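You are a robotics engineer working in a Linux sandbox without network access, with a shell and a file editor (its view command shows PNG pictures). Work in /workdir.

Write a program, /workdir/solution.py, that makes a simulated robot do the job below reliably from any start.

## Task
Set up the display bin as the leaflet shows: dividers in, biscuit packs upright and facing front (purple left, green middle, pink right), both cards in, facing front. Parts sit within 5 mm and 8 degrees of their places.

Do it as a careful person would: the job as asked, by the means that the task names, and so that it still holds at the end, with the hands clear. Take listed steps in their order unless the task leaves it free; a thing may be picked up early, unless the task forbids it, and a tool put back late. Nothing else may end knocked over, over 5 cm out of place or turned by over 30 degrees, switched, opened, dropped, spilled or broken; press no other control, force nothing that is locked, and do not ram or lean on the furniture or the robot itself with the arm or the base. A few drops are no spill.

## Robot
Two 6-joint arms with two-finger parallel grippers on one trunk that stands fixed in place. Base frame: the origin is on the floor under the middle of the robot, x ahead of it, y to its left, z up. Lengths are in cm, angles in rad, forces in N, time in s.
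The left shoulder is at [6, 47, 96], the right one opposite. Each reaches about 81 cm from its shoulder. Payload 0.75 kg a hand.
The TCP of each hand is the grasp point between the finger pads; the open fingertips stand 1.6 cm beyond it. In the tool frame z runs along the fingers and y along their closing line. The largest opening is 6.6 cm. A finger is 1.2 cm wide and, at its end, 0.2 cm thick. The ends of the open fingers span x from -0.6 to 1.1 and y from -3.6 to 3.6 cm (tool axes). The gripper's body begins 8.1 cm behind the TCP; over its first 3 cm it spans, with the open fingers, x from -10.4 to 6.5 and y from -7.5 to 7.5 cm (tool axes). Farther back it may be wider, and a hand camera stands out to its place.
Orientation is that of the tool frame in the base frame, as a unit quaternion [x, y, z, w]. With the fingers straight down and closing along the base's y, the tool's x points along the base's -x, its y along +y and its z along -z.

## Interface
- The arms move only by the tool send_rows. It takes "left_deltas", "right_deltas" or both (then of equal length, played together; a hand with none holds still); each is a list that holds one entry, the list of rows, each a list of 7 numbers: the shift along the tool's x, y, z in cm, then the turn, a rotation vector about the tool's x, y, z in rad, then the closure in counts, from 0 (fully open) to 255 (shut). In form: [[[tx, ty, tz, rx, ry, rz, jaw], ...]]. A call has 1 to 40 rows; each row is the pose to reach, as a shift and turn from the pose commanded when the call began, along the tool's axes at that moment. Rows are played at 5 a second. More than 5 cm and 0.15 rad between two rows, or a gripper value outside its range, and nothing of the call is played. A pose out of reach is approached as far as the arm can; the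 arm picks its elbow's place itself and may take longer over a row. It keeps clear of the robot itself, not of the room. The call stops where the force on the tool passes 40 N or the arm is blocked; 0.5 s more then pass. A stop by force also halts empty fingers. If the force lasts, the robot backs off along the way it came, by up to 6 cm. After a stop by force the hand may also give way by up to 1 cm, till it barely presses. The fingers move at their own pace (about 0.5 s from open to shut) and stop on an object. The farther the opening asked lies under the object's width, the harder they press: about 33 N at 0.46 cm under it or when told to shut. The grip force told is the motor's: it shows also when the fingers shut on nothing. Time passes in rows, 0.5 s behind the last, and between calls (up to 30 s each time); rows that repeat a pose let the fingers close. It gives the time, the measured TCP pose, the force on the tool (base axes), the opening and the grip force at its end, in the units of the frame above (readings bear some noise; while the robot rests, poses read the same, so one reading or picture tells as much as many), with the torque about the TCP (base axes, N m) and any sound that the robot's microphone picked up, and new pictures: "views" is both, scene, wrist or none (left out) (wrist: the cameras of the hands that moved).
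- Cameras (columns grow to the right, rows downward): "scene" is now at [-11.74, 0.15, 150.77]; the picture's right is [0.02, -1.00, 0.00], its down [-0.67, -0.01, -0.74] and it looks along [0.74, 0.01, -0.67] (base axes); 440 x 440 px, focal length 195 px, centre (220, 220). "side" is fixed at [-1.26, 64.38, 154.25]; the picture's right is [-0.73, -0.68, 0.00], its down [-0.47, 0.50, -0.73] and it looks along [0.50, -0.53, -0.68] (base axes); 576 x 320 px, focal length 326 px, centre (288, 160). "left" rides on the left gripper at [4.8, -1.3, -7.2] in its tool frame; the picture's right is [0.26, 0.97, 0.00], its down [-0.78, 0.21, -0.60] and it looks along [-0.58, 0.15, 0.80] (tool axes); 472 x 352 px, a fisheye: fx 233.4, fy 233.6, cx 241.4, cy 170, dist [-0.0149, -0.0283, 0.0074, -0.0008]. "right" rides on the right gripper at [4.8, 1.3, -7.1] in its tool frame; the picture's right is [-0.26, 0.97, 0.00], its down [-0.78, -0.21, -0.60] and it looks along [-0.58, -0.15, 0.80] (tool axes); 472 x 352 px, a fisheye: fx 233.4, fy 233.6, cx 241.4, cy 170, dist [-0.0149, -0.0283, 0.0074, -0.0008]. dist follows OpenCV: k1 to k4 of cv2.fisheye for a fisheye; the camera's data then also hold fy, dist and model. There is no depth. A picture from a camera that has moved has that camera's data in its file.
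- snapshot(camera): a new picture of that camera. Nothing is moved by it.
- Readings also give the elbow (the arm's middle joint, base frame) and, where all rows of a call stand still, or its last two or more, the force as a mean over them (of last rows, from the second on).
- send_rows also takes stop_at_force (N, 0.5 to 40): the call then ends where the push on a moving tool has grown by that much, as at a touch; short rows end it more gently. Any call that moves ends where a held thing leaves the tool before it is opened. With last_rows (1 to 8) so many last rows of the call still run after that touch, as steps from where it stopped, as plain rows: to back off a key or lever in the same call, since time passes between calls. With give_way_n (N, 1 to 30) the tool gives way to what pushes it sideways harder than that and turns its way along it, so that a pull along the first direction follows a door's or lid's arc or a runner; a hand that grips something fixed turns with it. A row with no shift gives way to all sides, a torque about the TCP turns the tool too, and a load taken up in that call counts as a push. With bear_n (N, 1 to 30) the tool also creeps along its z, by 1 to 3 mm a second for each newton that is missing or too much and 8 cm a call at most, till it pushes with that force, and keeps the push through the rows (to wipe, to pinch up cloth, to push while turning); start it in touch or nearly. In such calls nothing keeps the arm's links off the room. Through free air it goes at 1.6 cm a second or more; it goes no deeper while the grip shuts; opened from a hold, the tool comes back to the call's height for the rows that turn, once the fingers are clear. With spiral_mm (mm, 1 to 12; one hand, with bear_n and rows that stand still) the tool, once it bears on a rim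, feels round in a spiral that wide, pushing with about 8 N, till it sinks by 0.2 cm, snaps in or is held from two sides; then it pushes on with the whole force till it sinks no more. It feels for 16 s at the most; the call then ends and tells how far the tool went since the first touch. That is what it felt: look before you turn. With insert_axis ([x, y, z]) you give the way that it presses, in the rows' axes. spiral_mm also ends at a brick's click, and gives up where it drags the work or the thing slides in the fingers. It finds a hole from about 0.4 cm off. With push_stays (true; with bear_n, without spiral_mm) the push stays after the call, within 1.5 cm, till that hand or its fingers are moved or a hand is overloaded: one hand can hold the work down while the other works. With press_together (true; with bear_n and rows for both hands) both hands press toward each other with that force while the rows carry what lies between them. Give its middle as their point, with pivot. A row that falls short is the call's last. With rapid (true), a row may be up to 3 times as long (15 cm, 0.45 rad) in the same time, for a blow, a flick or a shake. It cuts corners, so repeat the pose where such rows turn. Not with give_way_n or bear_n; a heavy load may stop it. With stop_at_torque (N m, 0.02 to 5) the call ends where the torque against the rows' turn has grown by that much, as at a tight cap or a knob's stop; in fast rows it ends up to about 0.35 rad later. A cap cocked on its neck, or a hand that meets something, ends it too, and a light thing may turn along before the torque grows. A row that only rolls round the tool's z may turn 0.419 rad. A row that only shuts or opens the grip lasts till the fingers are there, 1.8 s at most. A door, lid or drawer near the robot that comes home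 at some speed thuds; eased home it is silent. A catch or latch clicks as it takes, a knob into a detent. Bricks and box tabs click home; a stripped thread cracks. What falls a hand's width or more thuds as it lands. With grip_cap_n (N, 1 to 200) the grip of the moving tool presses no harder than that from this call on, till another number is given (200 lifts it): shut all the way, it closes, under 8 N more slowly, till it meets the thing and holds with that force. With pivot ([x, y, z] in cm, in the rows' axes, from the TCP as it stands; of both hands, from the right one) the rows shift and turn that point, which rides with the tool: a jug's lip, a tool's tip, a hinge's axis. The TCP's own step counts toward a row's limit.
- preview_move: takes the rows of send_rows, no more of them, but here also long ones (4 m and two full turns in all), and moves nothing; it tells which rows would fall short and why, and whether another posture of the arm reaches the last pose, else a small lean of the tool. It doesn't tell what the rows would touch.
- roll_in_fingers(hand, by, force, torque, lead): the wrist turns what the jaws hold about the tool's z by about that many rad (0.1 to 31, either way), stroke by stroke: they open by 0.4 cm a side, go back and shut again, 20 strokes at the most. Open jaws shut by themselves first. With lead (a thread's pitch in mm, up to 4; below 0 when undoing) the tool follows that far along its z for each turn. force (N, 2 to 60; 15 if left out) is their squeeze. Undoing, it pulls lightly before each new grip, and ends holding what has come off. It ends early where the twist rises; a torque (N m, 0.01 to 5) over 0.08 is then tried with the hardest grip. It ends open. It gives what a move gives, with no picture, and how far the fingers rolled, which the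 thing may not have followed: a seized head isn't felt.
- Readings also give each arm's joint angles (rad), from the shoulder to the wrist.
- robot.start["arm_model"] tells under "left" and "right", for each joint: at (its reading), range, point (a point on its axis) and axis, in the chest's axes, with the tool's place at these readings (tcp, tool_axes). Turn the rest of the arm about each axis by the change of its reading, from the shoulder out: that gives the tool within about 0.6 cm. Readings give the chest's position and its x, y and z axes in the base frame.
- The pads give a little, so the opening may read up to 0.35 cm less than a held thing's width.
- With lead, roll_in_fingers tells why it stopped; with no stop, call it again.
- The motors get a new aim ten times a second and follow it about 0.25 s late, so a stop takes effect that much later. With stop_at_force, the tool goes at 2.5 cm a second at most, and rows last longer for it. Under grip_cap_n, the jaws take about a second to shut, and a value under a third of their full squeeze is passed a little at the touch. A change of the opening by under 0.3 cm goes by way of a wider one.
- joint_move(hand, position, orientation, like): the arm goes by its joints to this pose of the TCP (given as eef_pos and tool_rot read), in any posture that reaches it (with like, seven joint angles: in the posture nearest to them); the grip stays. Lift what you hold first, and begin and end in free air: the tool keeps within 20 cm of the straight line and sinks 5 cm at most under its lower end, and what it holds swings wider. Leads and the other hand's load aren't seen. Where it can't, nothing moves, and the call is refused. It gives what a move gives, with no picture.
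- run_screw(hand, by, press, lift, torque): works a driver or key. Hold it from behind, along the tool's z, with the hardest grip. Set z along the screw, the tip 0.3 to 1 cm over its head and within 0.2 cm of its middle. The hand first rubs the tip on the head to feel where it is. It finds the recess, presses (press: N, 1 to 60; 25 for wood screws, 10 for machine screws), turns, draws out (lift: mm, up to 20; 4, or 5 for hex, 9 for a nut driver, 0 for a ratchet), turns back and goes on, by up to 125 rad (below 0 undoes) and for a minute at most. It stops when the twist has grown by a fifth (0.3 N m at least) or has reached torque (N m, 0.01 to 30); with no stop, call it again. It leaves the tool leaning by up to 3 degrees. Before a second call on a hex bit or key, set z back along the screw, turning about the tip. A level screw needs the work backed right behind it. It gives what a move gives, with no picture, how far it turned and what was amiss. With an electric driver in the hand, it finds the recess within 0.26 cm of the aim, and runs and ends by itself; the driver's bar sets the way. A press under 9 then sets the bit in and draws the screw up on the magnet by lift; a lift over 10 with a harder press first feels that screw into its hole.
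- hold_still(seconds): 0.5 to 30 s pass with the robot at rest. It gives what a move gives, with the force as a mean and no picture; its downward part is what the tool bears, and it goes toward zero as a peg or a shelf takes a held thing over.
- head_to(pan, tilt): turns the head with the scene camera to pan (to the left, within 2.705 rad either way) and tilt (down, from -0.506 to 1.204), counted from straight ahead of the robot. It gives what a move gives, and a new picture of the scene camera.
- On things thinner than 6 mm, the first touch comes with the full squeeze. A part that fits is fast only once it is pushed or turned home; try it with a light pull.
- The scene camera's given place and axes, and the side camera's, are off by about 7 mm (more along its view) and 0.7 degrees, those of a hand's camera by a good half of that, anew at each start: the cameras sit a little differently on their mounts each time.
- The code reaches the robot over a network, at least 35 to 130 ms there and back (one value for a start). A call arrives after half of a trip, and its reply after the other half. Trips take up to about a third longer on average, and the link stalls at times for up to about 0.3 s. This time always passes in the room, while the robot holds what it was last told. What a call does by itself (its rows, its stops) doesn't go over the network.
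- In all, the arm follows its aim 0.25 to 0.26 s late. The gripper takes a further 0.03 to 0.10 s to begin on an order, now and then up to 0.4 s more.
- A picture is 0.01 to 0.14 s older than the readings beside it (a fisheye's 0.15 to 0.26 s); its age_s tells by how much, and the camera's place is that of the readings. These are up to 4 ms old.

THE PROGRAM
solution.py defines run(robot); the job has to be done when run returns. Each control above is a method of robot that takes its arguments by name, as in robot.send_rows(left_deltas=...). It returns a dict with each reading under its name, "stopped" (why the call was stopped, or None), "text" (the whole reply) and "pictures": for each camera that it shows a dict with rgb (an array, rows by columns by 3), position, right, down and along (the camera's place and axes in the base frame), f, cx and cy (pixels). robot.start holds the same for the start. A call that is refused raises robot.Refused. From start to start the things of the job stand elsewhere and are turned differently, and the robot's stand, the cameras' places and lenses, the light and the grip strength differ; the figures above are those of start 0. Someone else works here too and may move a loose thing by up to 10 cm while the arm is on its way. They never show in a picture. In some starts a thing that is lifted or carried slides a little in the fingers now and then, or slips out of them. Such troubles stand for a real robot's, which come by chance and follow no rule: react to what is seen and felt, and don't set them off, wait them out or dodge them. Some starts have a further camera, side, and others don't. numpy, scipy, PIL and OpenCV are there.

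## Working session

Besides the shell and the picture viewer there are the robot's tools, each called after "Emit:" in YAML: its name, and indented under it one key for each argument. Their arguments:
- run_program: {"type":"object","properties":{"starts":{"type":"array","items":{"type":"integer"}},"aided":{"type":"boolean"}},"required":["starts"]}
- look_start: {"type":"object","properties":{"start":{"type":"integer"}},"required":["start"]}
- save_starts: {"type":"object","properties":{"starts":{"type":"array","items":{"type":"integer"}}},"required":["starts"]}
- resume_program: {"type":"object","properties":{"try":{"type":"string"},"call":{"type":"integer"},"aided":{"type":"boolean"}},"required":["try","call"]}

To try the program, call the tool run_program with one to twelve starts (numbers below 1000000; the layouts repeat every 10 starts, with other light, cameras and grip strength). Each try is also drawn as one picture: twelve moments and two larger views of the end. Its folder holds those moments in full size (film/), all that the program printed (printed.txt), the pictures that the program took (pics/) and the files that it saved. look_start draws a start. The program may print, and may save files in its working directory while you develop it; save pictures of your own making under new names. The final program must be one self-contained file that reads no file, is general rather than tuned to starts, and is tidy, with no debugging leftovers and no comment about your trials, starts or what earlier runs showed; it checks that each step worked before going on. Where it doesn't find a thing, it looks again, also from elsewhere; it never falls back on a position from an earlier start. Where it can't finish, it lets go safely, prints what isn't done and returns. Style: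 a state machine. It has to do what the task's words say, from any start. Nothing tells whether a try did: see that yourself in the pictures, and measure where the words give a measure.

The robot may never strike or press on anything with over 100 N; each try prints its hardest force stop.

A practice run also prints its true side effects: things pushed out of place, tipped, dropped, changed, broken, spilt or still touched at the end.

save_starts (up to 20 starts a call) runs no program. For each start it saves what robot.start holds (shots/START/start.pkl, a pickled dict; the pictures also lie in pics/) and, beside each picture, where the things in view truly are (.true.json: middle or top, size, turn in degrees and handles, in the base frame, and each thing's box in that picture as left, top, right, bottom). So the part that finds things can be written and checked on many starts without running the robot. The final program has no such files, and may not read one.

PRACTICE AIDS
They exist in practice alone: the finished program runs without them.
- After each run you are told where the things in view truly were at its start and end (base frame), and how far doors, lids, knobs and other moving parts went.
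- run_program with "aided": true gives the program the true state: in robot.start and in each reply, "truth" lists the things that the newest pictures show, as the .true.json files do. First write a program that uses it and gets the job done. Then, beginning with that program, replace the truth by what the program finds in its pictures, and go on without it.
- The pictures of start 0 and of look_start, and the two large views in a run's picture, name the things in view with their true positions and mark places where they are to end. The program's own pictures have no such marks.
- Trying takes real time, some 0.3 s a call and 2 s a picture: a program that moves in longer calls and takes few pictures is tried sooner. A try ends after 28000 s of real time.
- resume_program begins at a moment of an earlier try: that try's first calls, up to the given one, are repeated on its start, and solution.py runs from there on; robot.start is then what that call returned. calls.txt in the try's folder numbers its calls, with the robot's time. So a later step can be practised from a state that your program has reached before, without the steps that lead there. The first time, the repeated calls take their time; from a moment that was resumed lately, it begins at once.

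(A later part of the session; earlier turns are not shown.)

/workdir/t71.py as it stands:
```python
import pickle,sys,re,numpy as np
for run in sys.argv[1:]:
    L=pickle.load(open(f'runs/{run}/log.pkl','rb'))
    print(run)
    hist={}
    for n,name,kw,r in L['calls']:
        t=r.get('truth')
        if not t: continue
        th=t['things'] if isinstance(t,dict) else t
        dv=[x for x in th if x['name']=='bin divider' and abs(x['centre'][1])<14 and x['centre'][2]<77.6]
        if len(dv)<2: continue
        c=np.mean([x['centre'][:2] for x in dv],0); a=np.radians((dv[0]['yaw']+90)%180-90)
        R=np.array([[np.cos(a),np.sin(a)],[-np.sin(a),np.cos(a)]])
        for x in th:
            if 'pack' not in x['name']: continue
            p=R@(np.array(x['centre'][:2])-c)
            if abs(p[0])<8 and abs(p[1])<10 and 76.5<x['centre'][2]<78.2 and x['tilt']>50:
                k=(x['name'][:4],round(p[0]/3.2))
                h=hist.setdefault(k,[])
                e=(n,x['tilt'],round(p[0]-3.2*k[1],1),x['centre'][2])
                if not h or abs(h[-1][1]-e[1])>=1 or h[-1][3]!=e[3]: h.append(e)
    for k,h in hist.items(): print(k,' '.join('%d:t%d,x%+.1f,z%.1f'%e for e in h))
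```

Emit:
run_program:
  starts: [1100,1101,1102,1103,1104,1105,1106,1107,1108,1109]
  aided: true

```text
start 1100: the program ran to its end; ended at 2028 s after 1080 calls; force stops 0; side effects: none; picture: runs/063_start1100/film.png
truly, at the start (base frame, cm): bin divider middle [72.4, -35.4, 77.6], turned -90.0 degrees; bin divider middle [75.4, -35.4, 77.6], turned -90.0 degrees; price ticket middle [69.2, -35.5, 77.0], turned -90.0 degrees; header card middle [78.4, -35.4, 78.2], turned -90.0 degrees; blueberry biscuit pack middle [59.7, -44.3, 75.0], turned -117.0 degrees; blueberry biscuit pack middle [41.5, 21.9, 75.0], turned -100.0 degrees; blueberry biscuit pack middle [63.7, 31.8, 75.0], turned -56.0 degrees; blueberry biscuit pack middle [33.4, -33.4, 75.0], turned -134.0 degrees; blueberry biscuit pack middle [54.2, 20.1, 75.0], turned -110.0 degrees; matcha biscuit pack middle [46.8, -32.9, 75.0], turned -99.0 degrees; matcha biscuit pack middle [52.2, 31.8, 75.0], turned -94.0 degrees; matcha biscuit pack middle [48.6, -47.6, 75.0], turned -101.0 degrees; matcha biscuit pack middle [52.5, 48.5, 75.0], turned -94.0 degrees; matcha biscuit pack middle [77.4, 39.0, 75.0], turned -92.0 degrees; strawberry biscuit pack middle [42.9, 32.2, 75.0], turned -93.0 degrees; strawberry biscuit pack middle [41.6, -19.9, 75.0], turned -70.0 degrees
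truly, at the end (base frame, cm): bin divider middle [48.6, 1.8, 77.5], turned -180.0 degrees; bin divider middle [48.7, -6.8, 77.5], turned -180.0 degrees; price ticket middle [38.9, -2.7, 77.1], turned -90.0 degrees; header card middle [58.8, -2.5, 82.7], turned -89.0 degrees; blueberry biscuit pack middle [55.0, 6.1, 77.3], turned -90.0 degrees; blueberry biscuit pack middle [42.1, 5.8, 77.3], turned -90.0 degrees; blueberry biscuit pack middle [45.3, 5.9, 77.3], turned -90.0 degrees; blueberry biscuit pack middle [51.7, 6.1, 77.3], turned -90.0 degrees; blueberry biscuit pack middle [48.5, 6.1, 77.3], turned -90.0 degrees; matcha biscuit pack middle [45.3, -2.7, 77.3], turned -90.0 degrees; matcha biscuit pack middle [51.7, -2.8, 77.3], turned -90.0 degrees; matcha biscuit pack middle [48.6, -2.5, 77.3], turned -90.0 degrees; matcha biscuit pack middle [54.9, -2.6, 77.3], turned -90.0 degrees; matcha biscuit pack middle [42.1, -2.8, 77.3], turned -90.0 degrees; strawberry biscuit pack middle [51.8, -11.2, 77.3], turned -90.0 degrees; strawberry biscuit pack middle [42.2, -11.1, 77.3], turned -90.0 degrees
purple pack 4, take_pack: the right hand was stopped
green pack 3, hand_over: the right hand was stopped on its way
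push from [77.8  38.17] -93 expect [78.45 39.96] -167
push from [78.06 38.8 ] -117 expect [79.07 40.27] -172
push from [79.69 40.37] -155 expect [80.01 40.62] -170
push from [64.88 19.5 ] -106 expect [64.59 18.75] -76
pink pack 2, shift_pack: a pack is not where it was
calls 1080 pictures 181 robot time 2027.5 real 1833 cpu 197

start 1101: the program ran to its end; ended at 1802 s after 1005 calls; force stops 0; side effects: none; picture: runs/063_start1101/film.png
truly, at the start (base frame, cm): bin divider middle [67.9, -32.4, 77.6], turned -123.0 degrees; bin divider middle [70.4, -34.1, 77.6], turned -123.0 degrees; price ticket middle [65.2, -30.7, 77.0], turned -123.0 degrees; header card middle [72.9, -35.7, 78.2], turned -123.0 degrees; blueberry biscuit pack middle [55.1, -47.0, 75.0], turned -82.0 degrees; blueberry biscuit pack middle [34.3, 18.8, 75.0], turned -81.0 degrees; blueberry biscuit pack middle [71.6, 33.0, 75.0], turned -87.0 degrees; blueberry biscuit pack middle [45.0, -34.0, 75.0], turned -91.0 degrees; blueberry biscuit pack middle [47.4, 20.5, 75.0], turned -112.0 degrees; matcha biscuit pack middle [52.6, -35.3, 75.0], turned -89.0 degrees; matcha biscuit pack middle [54.2, 33.6, 75.0], turned -107.0 degrees; matcha biscuit pack middle [36.6, -45.2, 75.0], turned -77.0 degrees; matcha biscuit pack middle [52.5, 45.2, 75.0], turned -88.0 degrees; matcha biscuit pack middle [62.2, 46.1, 75.0], turned -97.0 degrees; strawberry biscuit pack middle [37.1, 31.9, 75.0], turned -68.0 degrees; strawberry biscuit pack middle [33.7, -16.0, 75.0], turned -52.0 degrees
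truly, at the end (base frame, cm): bin divider middle [48.7, 1.8, 77.5], turned -179.0 degrees; bin divider middle [48.8, -6.9, 77.5], turned -179.0 degrees; price ticket middle [39.0, -2.6, 77.1], turned -89.0 degrees; header card middle [63.8, -2.5, 74.1], turned -88.0 degrees; blueberry biscuit pack middle [55.0, 6.1, 77.3], turned -89.0 degrees; blueberry biscuit pack middle [45.4, 5.9, 77.3], turned -89.0 degrees; blueberry biscuit pack middle [42.2, 5.9, 77.3], turned -89.0 degrees; blueberry biscuit pack middle [51.8, 6.1, 77.3], turned -89.0 degrees; blueberry biscuit pack middle [48.6, 5.9, 77.3], turned -89.0 degrees; matcha biscuit pack middle [45.5, -2.6, 77.3], turned -89.0 degrees; matcha biscuit pack middle [48.7, -2.8, 77.3], turned -89.0 degrees; matcha biscuit pack middle [42.3, -2.7, 77.3], turned -89.0 degrees; matcha biscuit pack middle [51.9, -2.6, 77.3], turned -89.0 degrees; matcha biscuit pack middle [55.1, -2.8, 77.3], turned -89.0 degrees; strawberry biscuit pack middle [52.0, -11.2, 77.3], turned -89.0 degrees; strawberry biscuit pack middle [42.4, -11.2, 77.3], turned -89.0 degrees
push from [71.69 32.94] -87 expect [71.34 34.46] -28
push from [71.54 33.11] -81 expect [71.49 33.91] -52
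push from [71.28 33.86] -67 expect [71.36 33.46] -52
push from [71.56 33.52] -57 expect [71.7  33.14] -42
green pack 1, take_pack: the right hand was stopped
push from [64.69 19.49] -115 expect [64.28 17.98] -56
pink pack 2, shift_pack: the right hand was stopped
header card, insert: the bin is not where it was
calls 1005 pictures 176 robot time 1801.9 real 1569 cpu 184

start 1102: the program ran to its end; ended at 1915 s after 1065 calls; force stops 0; side effects: none; picture: runs/063_start1102/film.png
truly, at the start (base frame, cm): bin divider middle [74.1, -34.7, 77.6], turned -62.0 degrees; bin divider middle [76.8, -33.3, 77.6], turned -62.0 degrees; price ticket middle [71.3, -36.2, 77.0], turned -62.0 degrees; header card middle [79.5, -31.9, 78.2], turned -62.0 degrees; blueberry biscuit pack middle [55.3, -44.6, 75.0], turned -111.0 degrees; blueberry biscuit pack middle [37.5, 21.7, 75.0], turned -108.0 degrees; blueberry biscuit pack middle [70.6, 33.8, 75.0], turned -66.0 degrees; blueberry biscuit pack middle [44.4, -31.9, 75.0], turned -126.0 degrees; blueberry biscuit pack middle [54.1, 21.6, 75.0], turned -116.0 degrees; matcha biscuit pack middle [54.1, -32.3, 75.0], turned -86.0 degrees; matcha biscuit pack middle [53.1, 32.3, 75.0], turned -8.0 degrees; matcha biscuit pack middle [45.4, -47.0, 75.0], turned -69.0 degrees; matcha biscuit pack middle [53.4, 48.6, 75.0], turned -85.0 degrees; matcha biscuit pack middle [62.5, 49.3, 75.0], turned -83.0 degrees; strawberry biscuit pack middle [43.9, 31.8, 75.0], turned -84.0 degrees; strawberry biscuit pack middle [45.7, -20.1, 75.0], turned -98.0 degrees
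truly, at the end (base frame, cm): bin divider middle [48.5, 1.7, 77.5], turned 180.0 degrees; bin divider middle [48.4, -6.8, 77.5], turned 179.0 degrees; price ticket middle [38.6, -2.5, 77.1], turned -91.0 degrees; header card middle [58.6, -2.7, 82.7], turned -91.0 degrees; blueberry biscuit pack middle [54.8, 6.2, 77.3], turned -91.0 degrees; blueberry biscuit pack middle [45.2, 6.0, 77.3], turned -91.0 degrees; blueberry biscuit pack middle [42.0, 5.9, 77.3], turned -91.0 degrees; blueberry biscuit pack middle [51.6, 5.9, 77.3], turned -91.0 degrees; blueberry biscuit pack middle [48.4, 6.0, 77.3], turned -91.0 degrees; matcha biscuit pack middle [41.9, -2.4, 77.3], turned -91.0 degrees; matcha biscuit pack middle [51.5, -2.4, 77.3], turned -91.0 degrees; matcha biscuit pack middle [48.3, -2.6, 77.3], turned -91.0 degrees; matcha biscuit pack middle [54.7, -2.8, 77.3], turned -91.0 degrees; matcha biscuit pack middle [45.1, -2.8, 77.3], turned -91.0 degrees; strawberry biscuit pack middle [54.6, -11.3, 77.3], turned -91.0 degrees; strawberry biscuit pack middle [45.1, -11.2, 77.3], turned -91.0 degrees
push from [71.08 33.12] -66 expect [71.16 32.72] -51
green pack 4, take_pack: a pack is not where it was
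pink pack 5, take_pack: the left hand was stopped
calls 1065 pictures 180 robot time 1915.1 real 1669 cpu 198

start 1103: the program ran to its end; ended at 1783 s after 990 calls; force stops 0; side effects: none; picture: runs/063_start1103/film.png
truly, at the start (base frame, cm): bin divider middle [65.7, -35.1, 77.6], turned -104.0 degrees; bin divider middle [68.6, -35.8, 77.6], turned -104.0 degrees; price ticket middle [62.6, -34.3, 77.0], turned -104.0 degrees; header card middle [71.6, -36.5, 78.2], turned -104.0 degrees; blueberry biscuit pack middle [54.8, -45.7, 75.0], turned -89.0 degrees; blueberry biscuit pack middle [31.1, 15.7, 75.0], turned -81.0 degrees; blueberry biscuit pack middle [74.1, 31.6, 75.0], turned -93.0 degrees; blueberry biscuit pack middle [38.5, -31.9, 75.0], turned -97.0 degrees; blueberry biscuit pack middle [55.4, 20.8, 75.0], turned -108.0 degrees; matcha biscuit pack middle [52.4, -32.7, 75.0], turned -69.0 degrees; matcha biscuit pack middle [55.2, 31.2, 75.0], turned -78.0 degrees; matcha biscuit pack middle [45.1, -44.3, 75.0], turned -86.0 degrees; matcha biscuit pack middle [53.2, 46.3, 75.0], turned -94.0 degrees; matcha biscuit pack middle [61.8, 42.2, 75.0], turned -93.0 degrees; strawberry biscuit pack middle [42.4, 25.3, 75.0], turned -2.0 degrees; strawberry biscuit pack middle [41.2, -21.2, 75.0], turned -117.0 degrees
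truly, at the end (base frame, cm): bin divider middle [48.1, 2.3, 77.5], turned -180.0 degrees; bin divider middle [48.1, -6.3, 77.5], turned -180.0 degrees; price ticket middle [38.3, -2.0, 77.1], turned -90.0 degrees; header card middle [58.3, -2.1, 82.7], turned -90.0 degrees; blueberry biscuit pack middle [54.3, 6.6, 77.3], turned -90.0 degrees; blueberry biscuit pack middle [44.7, 6.4, 77.3], turned -90.0 degrees; blueberry biscuit pack middle [41.5, 6.4, 77.3], turned -90.0 degrees; blueberry biscuit pack middle [51.1, 6.6, 77.3], turned -90.0 degrees; blueberry biscuit pack middle [47.9, 6.4, 77.3], turned -90.0 degrees; matcha biscuit pack middle [51.2, -2.2, 77.3], turned -90.0 degrees; matcha biscuit pack middle [54.3, -2.2, 77.3], turned -90.0 degrees; matcha biscuit pack middle [48.0, -2.0, 77.3], turned -90.0 degrees; matcha biscuit pack middle [41.6, -2.2, 77.3], turned -90.0 degrees; matcha biscuit pack middle [44.8, -2.1, 77.3], turned -90.0 degrees; strawberry biscuit pack middle [54.4, -10.6, 77.3], turned -90.0 degrees; strawberry biscuit pack middle [44.8, -10.8, 77.3], turned -90.0 degrees
purple pack 4, take_pack: the right hand was stopped
purple pack 3, take_pack: a pack is not where it was
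push from [25.72 17.34] -77 expect [25.13 18.78] -18
push from [73.6  31.09] -94 expect [73.76 29.54] -34
green pack 5, take_pack: the left hand was stopped
green pack 4, take_pack: the left hand was stopped
push from [ 61.81 -20.3 ] -75 expect [ 61.13 -18.02] -112
calls 990 pictures 171 robot time 1782.9 real 1586 cpu 188

start 1104: the program ran to its end; ended at 1897 s after 1000 calls; force stops 0; side effects: none; picture: runs/063_start1104/film.png
truly, at the start (base frame, cm): bin divider middle [66.1, -37.5, 77.6], turned -84.0 degrees; bin divider middle [69.1, -37.2, 77.6], turned -84.0 degrees; price ticket middle [63.0, -37.8, 77.0], turned -84.0 degrees; header card middle [72.1, -36.9, 78.2], turned -84.0 degrees; blueberry biscuit pack middle [52.4, -44.6, 75.0], turned -85.0 degrees; blueberry biscuit pack middle [39.2, 21.8, 75.0], turned -110.0 degrees; blueberry biscuit pack middle [67.2, 32.6, 75.0], turned -95.0 degrees; blueberry biscuit pack middle [33.9, -30.1, 75.0], turned -103.0 degrees; blueberry biscuit pack middle [51.6, 20.8, 75.0], turned -107.0 degrees; matcha biscuit pack middle [48.1, -32.5, 75.0], turned -99.0 degrees; matcha biscuit pack middle [55.2, 34.0, 75.0], turned -81.0 degrees; matcha biscuit pack middle [40.7, -42.3, 75.0], turned -84.0 degrees; matcha biscuit pack middle [54.3, 44.1, 75.0], turned -76.0 degrees; matcha biscuit pack middle [77.6, 35.0, 75.0], turned -115.0 degrees; strawberry biscuit pack middle [46.7, 33.0, 75.0], turned -81.0 degrees; strawberry biscuit pack middle [33.4, -13.3, 75.0], turned -99.0 degrees
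truly, at the end (base frame, cm): bin divider middle [48.6, 1.6, 77.5], turned -180.0 degrees; bin divider middle [48.6, -7.0, 77.5], turned -180.0 degrees; price ticket middle [38.8, -2.8, 77.1], turned -90.0 degrees; header card middle [58.6, -2.8, 82.7], turned -90.0 degrees; blueberry biscuit pack middle [51.6, 5.9, 77.3], turned -90.0 degrees; blueberry biscuit pack middle [45.3, 5.7, 77.3], turned -90.0 degrees; blueberry biscuit pack middle [42.1, 5.7, 77.3], turned -90.0 degrees; blueberry biscuit pack middle [54.9, 6.1, 77.3], turned -90.0 degrees; blueberry biscuit pack middle [48.5, 5.7, 77.3], turned -90.0 degrees; matcha biscuit pack middle [45.3, -2.6, 77.3], turned -90.0 degrees; matcha biscuit pack middle [51.7, -3.0, 77.3], turned -90.0 degrees; matcha biscuit pack middle [48.5, -2.8, 77.3], turned -90.0 degrees; matcha biscuit pack middle [54.9, -2.9, 77.3], turned -90.0 degrees; matcha biscuit pack middle [42.1, -3.0, 77.3], turned -90.0 degrees; strawberry biscuit pack middle [48.5, -11.4, 77.3], turned -90.0 degrees; strawberry biscuit pack middle [42.1, -11.4, 77.3], turned -90.0 degrees
push from [66.95 32.58] -94 expect [66.82 31.79] -65
push from [77.37 34.98] -115 expect [78.26 36.26] -174
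calls 1000 pictures 175 robot time 1896.7 real 1692 cpu 191

start 1105: the program ran to its end; ended at 1905 s after 1025 calls; force stops 0; side effects: none; picture: runs/063_start1105/film.png
truly, at the start (base frame, cm): bin divider middle [65.7, -36.3, 77.6], turned -98.0 degrees; bin divider middle [68.7, -36.7, 77.6], turned -98.0 degrees; price ticket middle [62.6, -35.9, 77.0], turned -98.0 degrees; header card middle [71.7, -37.1, 78.2], turned -98.0 degrees; blueberry biscuit pack middle [66.0, -53.1, 75.0], turned 118.0 degrees; blueberry biscuit pack middle [35.5, 9.8, 75.0], turned -62.0 degrees; blueberry biscuit pack middle [63.5, 28.0, 75.0], turned -92.0 degrees; blueberry biscuit pack middle [32.7, -31.2, 75.0], turned -129.0 degrees; blueberry biscuit pack middle [45.7, 15.6, 75.0], turned -75.0 degrees; matcha biscuit pack middle [51.7, -36.8, 75.0], turned -76.0 degrees; matcha biscuit pack middle [55.5, 21.0, 75.0], turned -94.0 degrees; matcha biscuit pack middle [53.3, -53.9, 75.0], turned -56.0 degrees; matcha biscuit pack middle [52.4, 34.7, 75.0], turned -81.0 degrees; matcha biscuit pack middle [64.6, 41.6, 75.0], turned -96.0 degrees; strawberry biscuit pack middle [43.3, 28.7, 75.0], turned -92.0 degrees; strawberry biscuit pack middle [45.6, -25.3, 75.0], turned -90.0 degrees
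truly, at the end (base frame, cm): bin divider middle [47.8, -1.1, 77.5], turned -178.0 degrees; bin divider middle [48.2, -9.6, 77.5], turned -178.0 degrees; price ticket middle [38.1, -5.8, 77.1], turned -88.0 degrees; header card middle [58.1, -5.0, 82.7], turned -88.0 degrees; blueberry biscuit pack middle [41.1, 3.2, 77.3], turned -88.0 degrees; blueberry biscuit pack middle [44.4, 2.9, 77.3], turned -88.0 degrees; blueberry biscuit pack middle [50.8, 3.4, 77.3], turned -88.0 degrees; blueberry biscuit pack middle [54.0, 3.4, 77.3], turned -88.0 degrees; blueberry biscuit pack middle [47.5, 3.2, 77.3], turned -88.0 degrees; matcha biscuit pack middle [44.7, -5.7, 77.3], turned -88.0 degrees; matcha biscuit pack middle [54.2, -5.2, 77.3], turned -88.0 degrees; matcha biscuit pack middle [48.2, -5.5, 77.2], turned -88.0 degrees; matcha biscuit pack middle [51.4, -5.2, 77.2], turned -88.0 degrees; matcha biscuit pack middle [41.4, -5.3, 77.3], turned -88.0 degrees; strawberry biscuit pack middle [54.5, -13.4, 77.3], turned -88.0 degrees; strawberry biscuit pack middle [45.0, -13.9, 77.3], turned -88.0 degrees
push from [66.04 15.32] -105 expect [64.66 15.41] -42
calls 1025 pictures 176 robot time 1904.8 real 1739 cpu 193

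start 1106: the program ran to its end; ended at 1916 s after 1069 calls; force stops 0; side effects: none; picture: runs/063_start1106/film.png
truly, at the start (base frame, cm): bin divider middle [71.3, -37.5, 77.6], turned -59.0 degrees; bin divider middle [73.9, -36.0, 77.6], turned -59.0 degrees; price ticket middle [68.6, -39.1, 77.0], turned -59.0 degrees; header card middle [76.5, -34.4, 78.2], turned -59.0 degrees; blueberry biscuit pack middle [54.0, -44.3, 75.0], turned -78.0 degrees; blueberry biscuit pack middle [45.0, 21.5, 75.0], turned -110.0 degrees; blueberry biscuit pack middle [62.3, 31.1, 75.0], turned -98.0 degrees; blueberry biscuit pack middle [39.5, -31.9, 75.0], turned -131.0 degrees; blueberry biscuit pack middle [54.8, 20.1, 75.0], turned -90.0 degrees; matcha biscuit pack middle [52.6, -33.9, 75.0], turned -87.0 degrees; matcha biscuit pack middle [52.8, 32.7, 75.0], turned -99.0 degrees; matcha biscuit pack middle [39.2, -44.3, 75.0], turned -51.0 degrees; matcha biscuit pack middle [57.0, 44.7, 75.0], turned -91.0 degrees; matcha biscuit pack middle [73.8, 34.4, 75.0], turned -97.0 degrees; strawberry biscuit pack middle [43.9, 32.3, 75.0], turned -107.0 degrees; strawberry biscuit pack middle [45.6, -19.8, 75.0], turned -75.0 degrees
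truly, at the end (base frame, cm): bin divider middle [48.5, 1.7, 77.5], turned 180.0 degrees; bin divider middle [48.5, -6.8, 77.5], turned 180.0 degrees; price ticket middle [38.7, -2.5, 77.1], turned -90.0 degrees; header card middle [58.8, -2.6, 82.7], turned -90.0 degrees; blueberry biscuit pack middle [54.8, 6.2, 77.3], turned -90.0 degrees; blueberry biscuit pack middle [48.5, 6.1, 77.3], turned -90.0 degrees; blueberry biscuit pack middle [45.3, 5.9, 77.3], turned -90.0 degrees; blueberry biscuit pack middle [51.7, 5.9, 77.3], turned -90.0 degrees; blueberry biscuit pack middle [42.1, 5.9, 77.3], turned -90.0 degrees; matcha biscuit pack middle [45.2, -2.7, 77.3], turned -90.0 degrees; matcha biscuit pack middle [51.6, -2.6, 77.3], turned -90.0 degrees; matcha biscuit pack middle [48.4, -2.4, 77.3], turned -90.0 degrees; matcha biscuit pack middle [54.8, -2.5, 77.3], turned -90.0 degrees; matcha biscuit pack middle [42.0, -2.6, 77.3], turned -90.0 degrees; strawberry biscuit pack middle [51.6, -11.2, 77.3], turned -90.0 degrees; strawberry biscuit pack middle [42.0, -11.1, 77.3], turned -90.0 degrees
left divider, shift_pack: a pack is not where it was
push from [73.67 34.82] -97 expect [74.45 36.55] -171
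push from [74.43 34.88] -150 expect [73.94 36.07] -165
push from [65.25 21.42] -96 expect [65.09 20.63] -67
price ticket, insert: the price ticket has slid too far in the fingers
calls 1069 pictures 179 robot time 1915.8 real 1744 cpu 191

start 1107: the program ran to its end; ended at 1946 s after 1061 calls; force stops 0; side effects: none; picture: runs/063_start1107/film.png
truly, at the start (base frame, cm): bin divider middle [75.6, -31.4, 77.6], turned -121.0 degrees; bin divider middle [78.2, -33.0, 77.6], turned -121.0 degrees; price ticket middle [72.9, -29.8, 77.0], turned -121.0 degrees; header card middle [80.8, -34.6, 78.2], turned -121.0 degrees; blueberry biscuit pack middle [57.6, -46.5, 75.0], turned -60.0 degrees; blueberry biscuit pack middle [38.2, 21.2, 75.0], turned -90.0 degrees; blueberry biscuit pack middle [72.2, 33.9, 75.0], turned -78.0 degrees; blueberry biscuit pack middle [34.7, -31.8, 75.0], turned -119.0 degrees; blueberry biscuit pack middle [48.3, 21.2, 75.0], turned -106.0 degrees; matcha biscuit pack middle [56.9, -33.6, 75.0], turned 81.0 degrees; matcha biscuit pack middle [55.4, 33.2, 75.0], turned -56.0 degrees; matcha biscuit pack middle [39.4, -44.5, 75.0], turned -102.0 degrees; matcha biscuit pack middle [55.0, 45.0, 75.0], turned -91.0 degrees; matcha biscuit pack middle [68.2, 45.8, 75.0], turned -115.0 degrees; strawberry biscuit pack middle [34.9, 32.4, 75.0], turned -73.0 degrees; strawberry biscuit pack middle [32.0, -15.1, 75.0], turned -87.0 degrees
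truly, at the end (base frame, cm): bin divider middle [48.8, 1.7, 77.5], turned 178.0 degrees; bin divider middle [48.5, -6.9, 77.5], turned 178.0 degrees; price ticket middle [38.8, -2.3, 77.1], turned -92.0 degrees; header card middle [58.7, -3.2, 82.7], turned -92.0 degrees; blueberry biscuit pack middle [55.3, 5.7, 77.3], turned -92.0 degrees; blueberry biscuit pack middle [45.7, 5.9, 77.3], turned -92.0 degrees; blueberry biscuit pack middle [42.5, 6.0, 77.3], turned -92.0 degrees; blueberry biscuit pack middle [52.1, 5.8, 77.3], turned -92.0 degrees; blueberry biscuit pack middle [48.9, 5.8, 77.3], turned -92.0 degrees; matcha biscuit pack middle [48.6, -2.7, 77.3], turned -92.0 degrees; matcha biscuit pack middle [54.9, -3.1, 77.3], turned -92.0 degrees; matcha biscuit pack middle [45.4, -2.4, 77.3], turned -92.0 degrees; matcha biscuit pack middle [51.8, -2.6, 77.3], turned -92.0 degrees; matcha biscuit pack middle [42.2, -2.5, 77.3], turned -92.0 degrees; strawberry biscuit pack middle [48.2, -11.4, 77.3], turned -92.0 degrees; strawberry biscuit pack middle [45.0, -11.1, 77.3], turned -92.0 degrees
push from [ 58.57 -19.38] -66 expect [ 58.96 -19.84] -75
push from [ 58.93 -19.88] -68 expect [ 59.3  -20.35] -77
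push from [ 59.11 -20.44] -67 expect [ 59.48 -20.91] -77
right divider, insert: the right divider has slid too far in the fingers
push from [71.18 34.42] -77 expect [71.28 33.62] -47
green pack 3, take_pack: a pack is not where it was
push from [ 59.41 -21.13] -66 expect [ 59.03 -20.66] -75
calls 1061 pictures 179 robot time 1946.0 real 1735 cpu 209

start 1108: the program ran to its end; ended at 1673 s after 916 calls; force stops 0; side effects: none; picture: runs/063_start1108/film.png
truly, at the start (base frame, cm): bin divider middle [73.3, -34.9, 77.6], turned -109.0 degrees; bin divider middle [76.1, -35.8, 77.6], turned -109.0 degrees; price ticket middle [70.3, -33.8, 77.0], turned -109.0 degrees; header card middle [79.0, -36.8, 78.2], turned -109.0 degrees; blueberry biscuit pack middle [57.7, -44.2, 75.0], turned -152.0 degrees; blueberry biscuit pack middle [35.5, 17.1, 75.0], turned -83.0 degrees; blueberry biscuit pack middle [62.3, 32.4, 75.0], turned -92.0 degrees; blueberry biscuit pack middle [33.6, -23.4, 75.0], turned -62.0 degrees; blueberry biscuit pack middle [46.0, 20.7, 75.0], turned -70.0 degrees; matcha biscuit pack middle [47.4, -33.0, 75.0], turned -59.0 degrees; matcha biscuit pack middle [54.3, 33.2, 75.0], turned -86.0 degrees; matcha biscuit pack middle [36.6, -40.5, 75.0], turned -59.0 degrees; matcha biscuit pack middle [54.7, 48.6, 75.0], turned -113.0 degrees; matcha biscuit pack middle [76.8, 39.5, 75.0], turned -103.0 degrees; strawberry biscuit pack middle [40.9, 33.3, 75.0], turned -112.0 degrees; strawberry biscuit pack middle [45.3, -21.6, 75.0], turned -77.0 degrees
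truly, at the end (base frame, cm): bin divider middle [48.4, 1.7, 77.5], turned -180.0 degrees; bin divider middle [48.5, -6.9, 77.5], turned -180.0 degrees; price ticket middle [38.6, -2.9, 77.1], turned -90.0 degrees; header card middle [58.8, -2.7, 82.7], turned -90.0 degrees; blueberry biscuit pack middle [54.6, 6.1, 77.3], turned -90.0 degrees; blueberry biscuit pack middle [41.8, 5.6, 77.3], turned -90.0 degrees; blueberry biscuit pack middle [45.0, 5.6, 77.3], turned -90.0 degrees; blueberry biscuit pack middle [51.4, 6.0, 77.3], turned -89.0 degrees; blueberry biscuit pack middle [48.3, 5.8, 77.3], turned -90.0 degrees; matcha biscuit pack middle [48.3, -2.9, 77.3], turned -89.0 degrees; matcha biscuit pack middle [51.5, -3.0, 77.3], turned -90.0 degrees; matcha biscuit pack middle [45.1, -3.0, 77.3], turned -90.0 degrees; matcha biscuit pack middle [54.7, -2.6, 77.3], turned -89.0 degrees; matcha biscuit pack middle [42.0, -2.8, 77.3], turned -90.0 degrees; strawberry biscuit pack middle [51.6, -11.1, 77.3], turned -89.0 degrees; strawberry biscuit pack middle [45.2, -11.2, 77.3], turned -90.0 degrees
push from [77.29 39.18] -104 expect [77.32 36.99] -35
push from [64.35 21.42] -97 expect [64.01 21.54] -82
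calls 916 pictures 159 robot time 1673.3 real 1456 cpu 168

start 1109: the program ran to its end; ended at 1843 s after 1015 calls; force stops 0; side effects: none; picture: runs/063_start1109/film.png
truly, at the start (base frame, cm): bin divider middle [67.0, -41.1, 77.6], turned -75.0 degrees; bin divider middle [69.9, -40.3, 77.6], turned -75.0 degrees; price ticket middle [63.9, -41.9, 77.0], turned -75.0 degrees; header card middle [72.8, -39.6, 78.2], turned -75.0 degrees; blueberry biscuit pack middle [54.7, -52.7, 75.0], turned -84.0 degrees; blueberry biscuit pack middle [37.1, 17.1, 75.0], turned -47.0 degrees; blueberry biscuit pack middle [67.3, 27.5, 75.0], turned -48.0 degrees; blueberry biscuit pack middle [35.1, -27.5, 75.0], turned -75.0 degrees; blueberry biscuit pack middle [56.0, 16.0, 75.0], turned -94.0 degrees; matcha biscuit pack middle [54.6, -38.4, 75.0], turned -67.0 degrees; matcha biscuit pack middle [57.6, 26.9, 75.0], turned -87.0 degrees; matcha biscuit pack middle [32.3, -47.0, 75.0], turned -47.0 degrees; matcha biscuit pack middle [53.2, 38.6, 75.0], turned -108.0 degrees; matcha biscuit pack middle [66.4, 43.9, 75.0], turned -80.0 degrees; strawberry biscuit pack middle [34.6, 28.3, 75.0], turned -74.0 degrees; strawberry biscuit pack middle [35.5, -14.7, 75.0], turned -119.0 degrees
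truly, at the end (base frame, cm): bin divider middle [47.5, -0.5, 77.5], turned -177.0 degrees; bin divider middle [47.9, -9.0, 77.5], turned -177.0 degrees; price ticket middle [37.8, -5.3, 77.1], turned -87.0 degrees; header card middle [57.8, -4.4, 82.7], turned -87.0 degrees; blueberry biscuit pack middle [50.3, 4.0, 77.3], turned -87.0 degrees; blueberry biscuit pack middle [40.8, 3.4, 77.3], turned -87.0 degrees; blueberry biscuit pack middle [47.1, 3.7, 77.3], turned -87.0 degrees; blueberry biscuit pack middle [53.5, 4.3, 77.3], turned -87.0 degrees; blueberry biscuit pack middle [43.9, 3.6, 77.3], turned -87.0 degrees; matcha biscuit pack middle [44.3, -4.8, 77.3], turned -87.0 degrees; matcha biscuit pack middle [53.9, -4.5, 77.3], turned -87.0 degrees; matcha biscuit pack middle [47.5, -4.8, 77.3], turned -87.0 degrees; matcha biscuit pack middle [50.7, -4.8, 77.3], turned -87.0 degrees; matcha biscuit pack middle [41.1, -5.0, 77.3], turned -87.0 degrees; strawberry biscuit pack middle [51.2, -13.4, 77.3], turned -87.0 degrees; strawberry biscuit pack middle [41.6, -13.8, 77.3], turned -87.0 degrees
push from [66.88 43.62] -81 expect [66.86 43.22] -66
push from [65.7  14.88] -106 expect [64.31 15.  ] -44
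calls 1015 pictures 177 robot time 1842.8 real 1653 cpu 204
```

```bash
cd /workdir; for i in 0 1 2 3 4 5 6 7 8 9; do r=063_start110$i; echo "$r $(grep -h 'pulled\|bin from home' runs/$r/trace.txt | tr '\n' ' ' | cut -c1-220)"; python t71.py $r | awk 'NR>1 && NF>3' | cut -c1-200; done
```

```text
063_start1100   pulled [48.55 -3.13] -0.8 site [48.22 -2.81] -2.4 from home 4.25 ease 1.38 of 1.89 0.8   bin from home 3.96 
('blue', 2) 291:t90,x+0.1,z77.7 292:t88,x+0.1,z77.3
('blue', 1) 367:t89,x+0.1,z77.5 368:t90,x-0.0,z77.3
('blue', -1) 443:t90,x+0.1,z77.5 444:t90,x-0.0,z77.3
('matc', 2) 528:t89,x-0.0,z77.7 529:t91,x-0.1,z77.3
('matc', 1) 567:t90,x-0.1,z77.6 568:t90,x-0.1,z77.3
('matc', 0) 626:t91,x-0.1,z77.4 627:t90,x-0.1,z77.3
('matc', -1) 667:t91,x-0.0,z77.7 668:t91,x-0.1,z77.3
('matc', -2) 747:t90,x-0.1,z77.6 748:t90,x-0.1,z77.3
('stra', 1) 825:t90,x-0.1,z77.6 826:t88,x+0.0,z77.3 827:t89,x-0.1,z77.3
('stra', -2) 986:t90,x-0.1,z77.4 987:t90,x-0.1,z77.3
063_start1101   pulled [48.67 -2.56] -0.0 site [48.37 -2.5 ] -2.0 from home 4.15 ease 0.78 of 1.49 0.8   bin from home 3.75 
('blue', 2) 275:t90,x-0.1,z77.6 276:t90,x-0.1,z77.3 277:t91,x-0.1,z77.3
('blue', 1) 314:t89,x+0.0,z77.5 315:t90,x-0.1,z77.3
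('blue', 0) 356:t90,x+0.0,z77.7 357:t90,x+0.0,z77.3 358:t91,x-0.1,z77.3
('blue', -1) 394:t90,x-0.0,z77.5 395:t90,x-0.0,z77.3
('blue', -2) 463:t89,x+0.0,z77.4 464:t90,x+0.0,z77.3
('matc', 2) 501:t90,x-0.1,z77.6 502:t90,x-0.1,z77.3 503:t91,x-0.1,z77.3
('matc', 1) 537:t90,x-0.0,z77.7 538:t90,x-0.1,z77.3
('matc', 0) 572:t89,x-0.1,z77.6 573:t90,x-0.1,z77.3
('matc', -1) 609:t90,x-0.1,z77.5 610:t90,x-0.1,z77.3
('matc', -2) 658:t90,x-0.1,z77.4 659:t90,x-0.1,z77.3
('stra', 1) 734:t89,x-0.0,z77.6 735:t91,x-0.1,z77.3 930:t90,x-0.1,z77.3
063_start1102   pulled [48.41 -2.93] -1.1 site [48.23 -2.69] -2.5 from home 4.32 ease 1.46 of 1.82 0.8   bin from home 4.18 
('blue', 2) 326:t90,x-0.1,z77.6 327:t90,x-0.2,z77.3 328:t91,x-0.2,z77.3
('blue', 1) 364:t90,x-0.0,z77.6 365:t90,x-0.1,z77.3 366:t91,x-0.1,z77.3
('blue', -1) 453:t90,x-0.1,z77.5 454:t90,x-0.2,z77.3 455:t91,x-0.2,z77.3
('matc', 2) 551:t90,x-0.1,z77.7 552:t90,x-0.1,z77.3 553:t91,x-0.1,z77.3
('matc', 1) 596:t90,x-0.1,z77.9 597:t91,x-0.2,z77.3
('matc', 0) 637:t91,x-0.0,z77.8 638:t88,x-0.0,z77.3 769:t89,x-0.1,z77.3
('matc', -1) 675:t90,x-0.1,z77.5 676:t90,x-0.1,z77.3
('matc', -2) 712:t89,x-0.1,z77.5 713:t90,x-0.2,z77.3
('stra', 2) 768:t89,x-0.1,z77.5 769:t88,x+0.0,z77.3 770:t91,x-0.1,z77.3 809:t90,x-0.1,z77.3
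('stra', -1) 913:t90,x-0.1,z77.5 914:t90,x-0.1,z77.3 954:t87,x+0.0,z77.3
063_start1103   pulled [47.41 -2.27] -0.5 site [47.09 -1.81] -2.4 from home 4.25 ease 1.80 of 2.26 0.8   bin from home 4.18 
('blue', 2) 258:t90,x-0.1,z77.7 259:t90,x-0.2,z77.3 311:t88,x-0.2,z77.3 518:t89,x-0.2,z77.3 609:t90,x-0.2,z77.3
('blue', 1) 310:t90,x-0.0,z77.6 311:t90,x-0.1,z77.3
('blue', 0) 358:t90,x-0.1,z77.4 359:t90,x-0.1,z77.3 360:t91,x-0.1,z77.3
('blue', -1) 418:t90,x-0.1,z77.5 419:t90,x-0.1,z77.3
('blue', -2) 463:t90,x-0.0,z77.6 464:t90,x-0.1,z77.3
('matc', 2) 517:t89,x-0.2,z77.5 518:t90,x-0.2,z77.3 519:t91,x-0.2,z77.3
('matc', 1) 569:t90,x-0.1,z77.7 570:t91,x-0.2,z77.3
('matc', 0) 608:t89,x-0.1,z77.4 609:t90,x-0.2,z77.3
('matc', -1) 646:t90,x-0.1,z77.5 647:t90,x-0.2,z77.3
('matc', -2) 680:t90,x-0.1,z77.5 681:t90,x-0.2,z77.3
('stra', 2) 713:t90,x-0.1,z77.7 714:t90,x-0.1,z77.3 715:t91,x-0.1,z77.3
('stra', -1) 859:t90,x-0.1,z77.5 860:t90,x-0.1,z77.3 907:t89,x-0.1,z77.3 908:t90,x-0.1,z77.3
063_start1104   pulled [48.48 -2.79] 0.4 site [48.21 -2.6 ] -1.7 from home 4.25 ease 0.96 of 1.60 0.8   bin from home 4.21 
('blue', 2) 345:t89,x-0.1,z77.5 346:t90,x-0.1,z77.3
('blue', 1) 380:t90,x+0.0,z77.6 381:t91,x-0.1,z77.3
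('blue', 0) 418:t89,x+0.0,z77.3 643:t90,x-0.1,z77.3
('blue', -1) 451:t89,x-0.0,z77.3 452:t90,x-0.1,z77.3
('blue', -2) 495:t89,x-0.1,z77.4 496:t89,x-0.1,z77.3 533:t90,x-0.1,z77.3
('matc', 2) 533:t89,x-0.1,z77.5 534:t89,x-0.1,z77.3 740:t90,x-0.1,z77.3
('matc', 1) 571:t89,x-0.1,z77.3 974:t90,x-0.1,z77.3
('matc', 0) 606:t90,x+0.0,z77.6 607:t90,x-0.1,z77.3
('matc', -1) 646:t89,x-0.1,z77.4 647:t90,x-0.1,z77.3 709:t89,x-0.1,z77.3 710:t90,x-0.1,z77.3
('matc', -2) 708:t89,x+0.0,z77.4 709:t90,x-0.1,z77.3
('stra', 0) 814:t89,x-0.1,z77.4 815:t90,x-0.1,z77.3
('stra', -2) 901:t90,x-0.1,z77.5 902:t90,x-0.1,z77.3
063_start1105   pulled [46.94 -4.61] 1.8 site [47.02 -4.32] 0.7 from home 4.43 ease 2.84 of 2.91 0.8   bin from home 3.68 
('blue', 2) 313:t90,x-0.1,z77.8 314:t91,x-0.2,z77.3 356:t90,x-0.2,z77.3
('blue', 1) 355:t90,x-0.2,z77.3 393:t89,x-0.2,z77.3 522:t88,x-0.0,z77.3
('blue', 0) 392:t90,x-0.1,z77.6 393:t90,x-0.2,z77.3
('blue', -1) 432:t89,x-0.2,z77.5 433:t90,x-0.2,z77.3 434:t91,x-0.2,z77.3 483:t87,x-0.1,z77.3 522:t88,x-0.1,z77.3
('blue', -2) 482:t89,x-0.2,z77.5 483:t89,x-0.2,z77.3 518:t90,x-0.2,z77.3
('matc', 2) 521:t89,x-0.2,z77.6 522:t92,x-0.2,z77.3 523:t90,x-0.1,z77.3 557:t88,x-0.1,z77.3 705:t90,x-0.2,z77.3
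('matc', 1) 556:t90,x-0.1,z77.8 557:t91,x-0.1,z77.3 596:t70,x+0.2,z77.2
('matc', 0) 595:t89,x-0.1,z77.7 596:t89,x-0.1,z77.3 630:t75,x+0.2,z77.2 705:t73,x+0.2,z77.2 969:t72,x+0.2,z77.2
('matc', -1) 629:t90,x-0.1,z77.6 630:t90,x-0.1,z77.3
('matc', -2) 670:t90,x+0.0,z77.8 671:t88,x-0.1,z77.3 705:t90,x-0.1,z77.3
('stra', 2) 704:t90,x-0.0,z77.6 705:t92,x-0.2,z77.3 706:t90,x-0.2,z77.3
('stra', -1) 867:t90,x-0.1,z77.7 868:t88,x-0.1,z77.3 922:t89,x-0.1,z77.3
063_start1106   pulled [48.53 -2.25] 0.2 site [48.42 -2.22] -1.7 from home 4.27 ease 0.70 of 1.24 0.8   bin from home 4.16 
('blue', 2) 299:t90,x+0.0,z77.4 300:t91,x-0.2,z77.3
('blue', 1) 340:t90,x-0.2,z77.5 341:t90,x-0.2,z77.3
('blue', 0) 402:t90,x-0.2,z77.5 403:t90,x-0.2,z77.3
('blue', -2) 476:t90,x-0.1,z77.6 477:t90,x-0.2,z77.3
('matc', 2) 510:t90,x-0.1,z77.6 511:t90,x-0.2,z77.3
('matc', 1) 547:t90,x-0.2,z77.4 548:t90,x-0.2,z77.3
('matc', 0) 596:t90,x-0.2,z77.4 597:t90,x-0.2,z77.3
('matc', -1) 634:t90,x-0.0,z77.6 635:t90,x-0.1,z77.3
('matc', -2) 702:t90,x-0.1,z77.4 703:t90,x-0.2,z77.3
('stra', 1) 778:t90,x-0.1,z77.6 779:t90,x-0.1,z77.3
('stra', -2) 920:t90,x-0.1,z77.6 921:t90,x-0.1,z77.3
063_start1107   pulled [48.02 -2.42] -1.8 site [47.59 -2.27] -1.3 from home 4.10 ease 1.68 of 1.84 0.8   bin from home 3.96 
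('blue', 2) 351:t90,x-0.2,z77.8 352:t86,x-0.1,z77.3 353:t91,x-0.2,z77.3
('blue', 1) 390:t90,x-0.2,z77.6 391:t91,x-0.2,z77.3 808:t90,x-0.0,z77.3
('blue', -1) 469:t90,x-0.1,z77.6 470:t90,x-0.1,z77.3
('blue', -2) 527:t90,x-0.1,z77.4 528:t90,x-0.1,z77.3
('matc', 2) 564:t90,x-0.1,z77.5 565:t90,x-0.1,z77.3
('matc', 1) 604:t90,x-0.0,z77.6 605:t91,x-0.1,z77.3 662:t89,x-0.1,z77.3 663:t90,x-0.1,z77.3
('matc', 0) 661:t90,x-0.0,z77.7 662:t90,x-0.1,z77.3
('matc', -1) 715:t90,x-0.1,z77.6 716:t90,x-0.1,z77.3
('matc', -2) 770:t89,x-0.1,z77.4 771:t90,x-0.1,z77.3
('stra', 0) 887:t90,x-0.0,z77.6 888:t91,x-0.1,z77.3
('stra', -1) 925:t90,x-0.1,z77.7 926:t90,x-0.2,z77.3 927:t91,x-0.2,z77.3
063_start1108   pulled [48.84 -2.93] 0.3 site [48.74 -2.77] -2.1 from home 4.36 ease 0.77 of 1.34 0.8   bin from home 4.26 
('blue', 2) 247:t90,x-0.2,z77.4 248:t90,x-0.2,z77.3
('blue', 1) 283:t90,x-0.2,z77.6 284:t90,x-0.2,z77.3
('blue', 0) 321:t90,x-0.2,z77.5 322:t91,x-0.2,z77.3 361:t90,x-0.2,z77.3
('blue', -1) 360:t89,x-0.2,z77.4 361:t89,x-0.2,z77.3 440:t90,x-0.2,z77.3
('blue', -2) 403:t89,x-0.2,z77.4 404:t90,x-0.2,z77.3
('matc', 2) 439:t89,x-0.2,z77.7 440:t90,x-0.2,z77.3
('matc', 1) 479:t89,x-0.1,z77.5 480:t90,x-0.1,z77.3
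('matc', 0) 520:t91,x+0.0,z78.0 521:t90,x-0.1,z77.6 522:t90,x-0.1,z77.3
('matc', -1) 556:t90,x-0.1,z77.6 557:t90,x-0.2,z77.3
('matc', -2) 613:t89,x-0.1,z77.6 614:t89,x-0.2,z77.3 649:t88,x-0.1,z77.3
('stra', 1) 685:t89,x+0.0,z77.5 686:t90,x-0.1,z77.3
('stra', -1) 785:t89,x+0.0,z77.6 786:t90,x-0.0,z77.3
063_start1109   pulled [47.61 -4.93] 2.3 site [47.67 -4.37] -0.3 from home 4.34 ease 2.24 of 2.33 0.8   bin from home 4.02 
('blue', 2) 320:t90,x-0.2,z77.6 321:t90,x-0.1,z77.3
('blue', 1) 355:t90,x-0.1,z77.7 356:t91,x-0.1,z77.3
('blue', 0) 396:t89,x-0.1,z77.4 397:t90,x-0.2,z77.3
('blue', -1) 433:t89,x-0.2,z77.4 434:t90,x-0.1,z77.3
('blue', -2) 468:t90,x-0.2,z77.6 469:t88,x-0.1,z77.3 470:t89,x-0.2,z77.3 504:t88,x-0.1,z77.3
('matc', 2) 503:t89,x-0.1,z77.6 504:t90,x-0.1,z77.3
('matc', 1) 541:t90,x-0.2,z77.4 542:t90,x-0.2,z77.3 543:t91,x-0.2,z77.3
('matc', 0) 582:t90,x+0.0,z78.0 583:t90,x-0.2,z77.5 584:t90,x-0.1,z77.3
('matc', -1) 629:t90,x-0.1,z77.5 630:t90,x-0.1,z77.3
('matc', -2) 676:t89,x-0.1,z77.6 677:t90,x-0.2,z77.3
('stra', 1) 748:t90,x-0.2,z77.5 749:t90,x-0.2,z77.3
('stra', -2) 907:t89,x-0.2,z77.5 908:t90,x-0.2,z77.3
```

```bash
cd /workdir && tail -42 runs/063_start1101/trace.txt | cut -c1-170
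```

```text
== 908 choose t=1647
== 908 insert t=1647
  grasp 0.93/44 [-0.6  1.7  0.   0.  -0.   0.5] 0.2
  grasp 0.89/43 [ 1.   0.2  0.1  0.  -0.  -0.3] 0.2
  off [ 0.39  1.03 -0.14  0.39  0.38 -0.3 ]
  display 0.67/116 [-0.1  4.6  0.1  0.1 -0.   0.2]
  grasp 1.00/43 [ 0.   0.5  0.1  0.  -0.  -0.2] 0.2
placed price ticket 0.97/66 [-0.9  1.  -0.6  0.1 -0.3 -0.1]
== 935 choose t=1691
== 935 take_plate t=1691
  rack 0.98/81 [-0.2 -0.5 -0.2 -0.   0.  -0.1]
  plate 3 1.00/62 [ 0.1  0.7  1.8  3.   0.1 -0.1]
== 946 choose t=1709
== 946 insert t=1709
  grasp 0.99/80 [ 0.3 -1.6  0.2  0.1 -0.1  4. ] 0.2
  display 0.40/115 [-1.  -0.1  0.4 -0.  -0.   0.1]
header card, insert: the bin is not where it was
== 964 recover t=1733
== 968 choose t=1744
== 968 find_bin t=1744
  display 0.67/129 [11.8  0.5  0.5 -0.2 -0.   1.3]
== 971 choose t=1749
== 971 insert t=1749
  grasp 0.99/80 [-0.5 -0.7  0.1  0.  -0.1  0.1] 0.2
  display 0.46/95 [-1.1  2.8  0.5 -0.1 -0.  -1.4]
  grasp 1.00/80 [ 0.6  0.1  0.5 -0.2 -0.   0.3] 0.2
  off [ 1.94 -7.66  2.22  1.93 -5.91  2.39]
  display 0.45/95 [-1.3  2.6  0.4 -0.1 -0.  -1.4]
  grasp 1.00/80 [ 0.3 -0.8 -0.   0.1 -0.1  0.2] 0.2
  off [ 0.76  0.46 -0.56  0.76  1.23 -0.06]
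placed header card 0.43/89 [16.2 15.4 -0.5  0.7 -0.  -2.2]
== 1001 choose t=1792
== 1001 return_bin t=1792
  display 0.62/153 [-11.6   2.1   0.7  -0.2   0.   -1.3]
  bin from home 3.75
== 1004 choose t=1798
== 1004 finish t=1798
  table 74.07 offsets [array([-0.4,  0. ,  0.2,  1.4, -0.8,  0.2]), array([ 0.5,  0.3,  0.2, -1.5, -1. , -4.4])]
   bin [49.07 -2.42] 0.7
   rack [ 69.05 -33.08] -32.9
   0 packs: 
calls 1005 pictures 176 robot time 1801.9 real 1569 cpu 184
```

```bash
cd /workdir && cat t74.py; python t74.py 063_start1105 | cut -c1-900; awk '/^== 5[0-9][0-9] |^== 6[0-3][0-9] /{p=1} /^== 6[4-9][0-9] /{p=0} p' runs/063_start1105/trace.txt | cut -c1-150
```

```text
import pickle,sys,numpy as np
for run in sys.argv[1:]:
    L=pickle.load(open(f'runs/{run}/log.pkl','rb')); last=None; out=[]
    for n,name,kw,r in L['calls']:
        t=r.get('truth')
        if not t: continue
        th=t['things'] if isinstance(t,dict) else t
        dv=[x for x in th if x['name']=='bin divider' and abs(x['centre'][1])<14 and x['centre'][2]<77.6]
        if len(dv)<2: continue
        c=(*np.mean([x['centre'][:2] for x in dv],0).round(2),dv[0]['yaw'])
        if last is None or abs(c[0]-last[0])+abs(c[1]-last[1])>.12: out.append('%d: %.2f %.2f %d'%(n,*c)); last=c
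    print(run,'; '.join(out[:12]))
063_start1105 260: 47.35 -5.25 -179; 314: 47.55 -5.20 -180; 522: 47.70 -5.40 -179; 701: 47.70 -5.25 -179; 705: 48.00 -5.35 -178
== 505 choose t=941
== 505 insert t=941
  grasp 0.98/46 [-0.7 -2.2 -0.1 -0.   0.  -0.2] 2.04
  off [-1.2  -1.18  1.28 -1.2  -1.24  0.97]
  grasp 0.98/44 [ 0.4  0.2 -0.2  0.   0.   0.2] 2.04
placed green pack 5 0.88/38 [ 0.7 -1.4  0.3  0.7  1.  -0.4]
== 526 choose t=980
== 526 take_pack t=980
== 534 choose t=997
== 534 hand_over t=997
  grasp 1.00/36 [ 1.3  0.2 -0.3  0.2 -0.4 -0.6] 5.74
  grasp 1.00/42 [-0.5 -0.2 -1.6  0.5  1.1  0.3] 2.04
== 544 choose t=1017
== 544 insert t=1017
  grasp 0.94/44 [-0.1 -2.  -0.1 -0.  -0.  -0.2] 2.04
  off [-0.98 -1.11  0.01 -0.98 -1.74 -0.11]
  grasp 0.96/44 [ 0.1 -0.2 -0.1 -0.   0.  -0.2] 2.04
placed green pack 4 0.86/38 [-2.8 -1.5 -0.1  0.6  0.5  0.1]
== 561 choose t=1052
== 561 take_pack t=1052
== 570 choose t=1066
== 570 hand_over t=1066
  grasp 1.00/33 [-0.8  0.6  0.2  0.1  0.3  0.8] 5.77
  grasp 1.00/44 [ 0.2 -0.3 -0.9  0.4 -0.7  0.2] 2.04
== 583 choose t=1096
== 583 insert t=1096
  display 0.81/237 [-3.6 -2.2  2.1  0.1  0.1  0. ]
  grasp 0.99/51 [-0.7  0.1 -0.1  0.  -0.   0.1] 2.04
  off [-0.33 -0.18 -0.56 -0.33  0.16 -0.76]
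  display 0.84/234 [-3.4 -2.1  2.   0.1  0.1 -0.1]
  grasp 0.91/48 [-0.3  0.  -0.1 -0.  -0.   0.4] 2.04
placed green pack 3 0.94/31 [ 0.6 -0.4 -0.7  0.  -1.1  0.5]
== 600 choose t=1129
== 600 take_pack t=1129
== 607 choose t=1146
== 607 hand_over t=1146
  grasp 1.00/33 [-0.6  0.4  0.3  0.1  0.3  0.3] 5.74
  grasp 1.00/43 [-0.4  0.1 -0.7  0.2 -1.5 -0.1] 2.04
== 617 choose t=1166
== 617 insert t=1166
  grasp 0.86/48 [-0.1  0.3 -0.1 -0.  -0.   0.5] 2.04
  off [0.38 0.73 0.03 0.37 1.57 0.32]
  grasp 0.85/47 [-0.3  0.3 -0.1  0.  -0.   0.1] 2.04
placed green pack 2 0.91/33 [ 1.5 -0.7 -0.5  0.3 -0.9  0.4]
== 634 choose t=1198
== 634 take_pack t=1198
```

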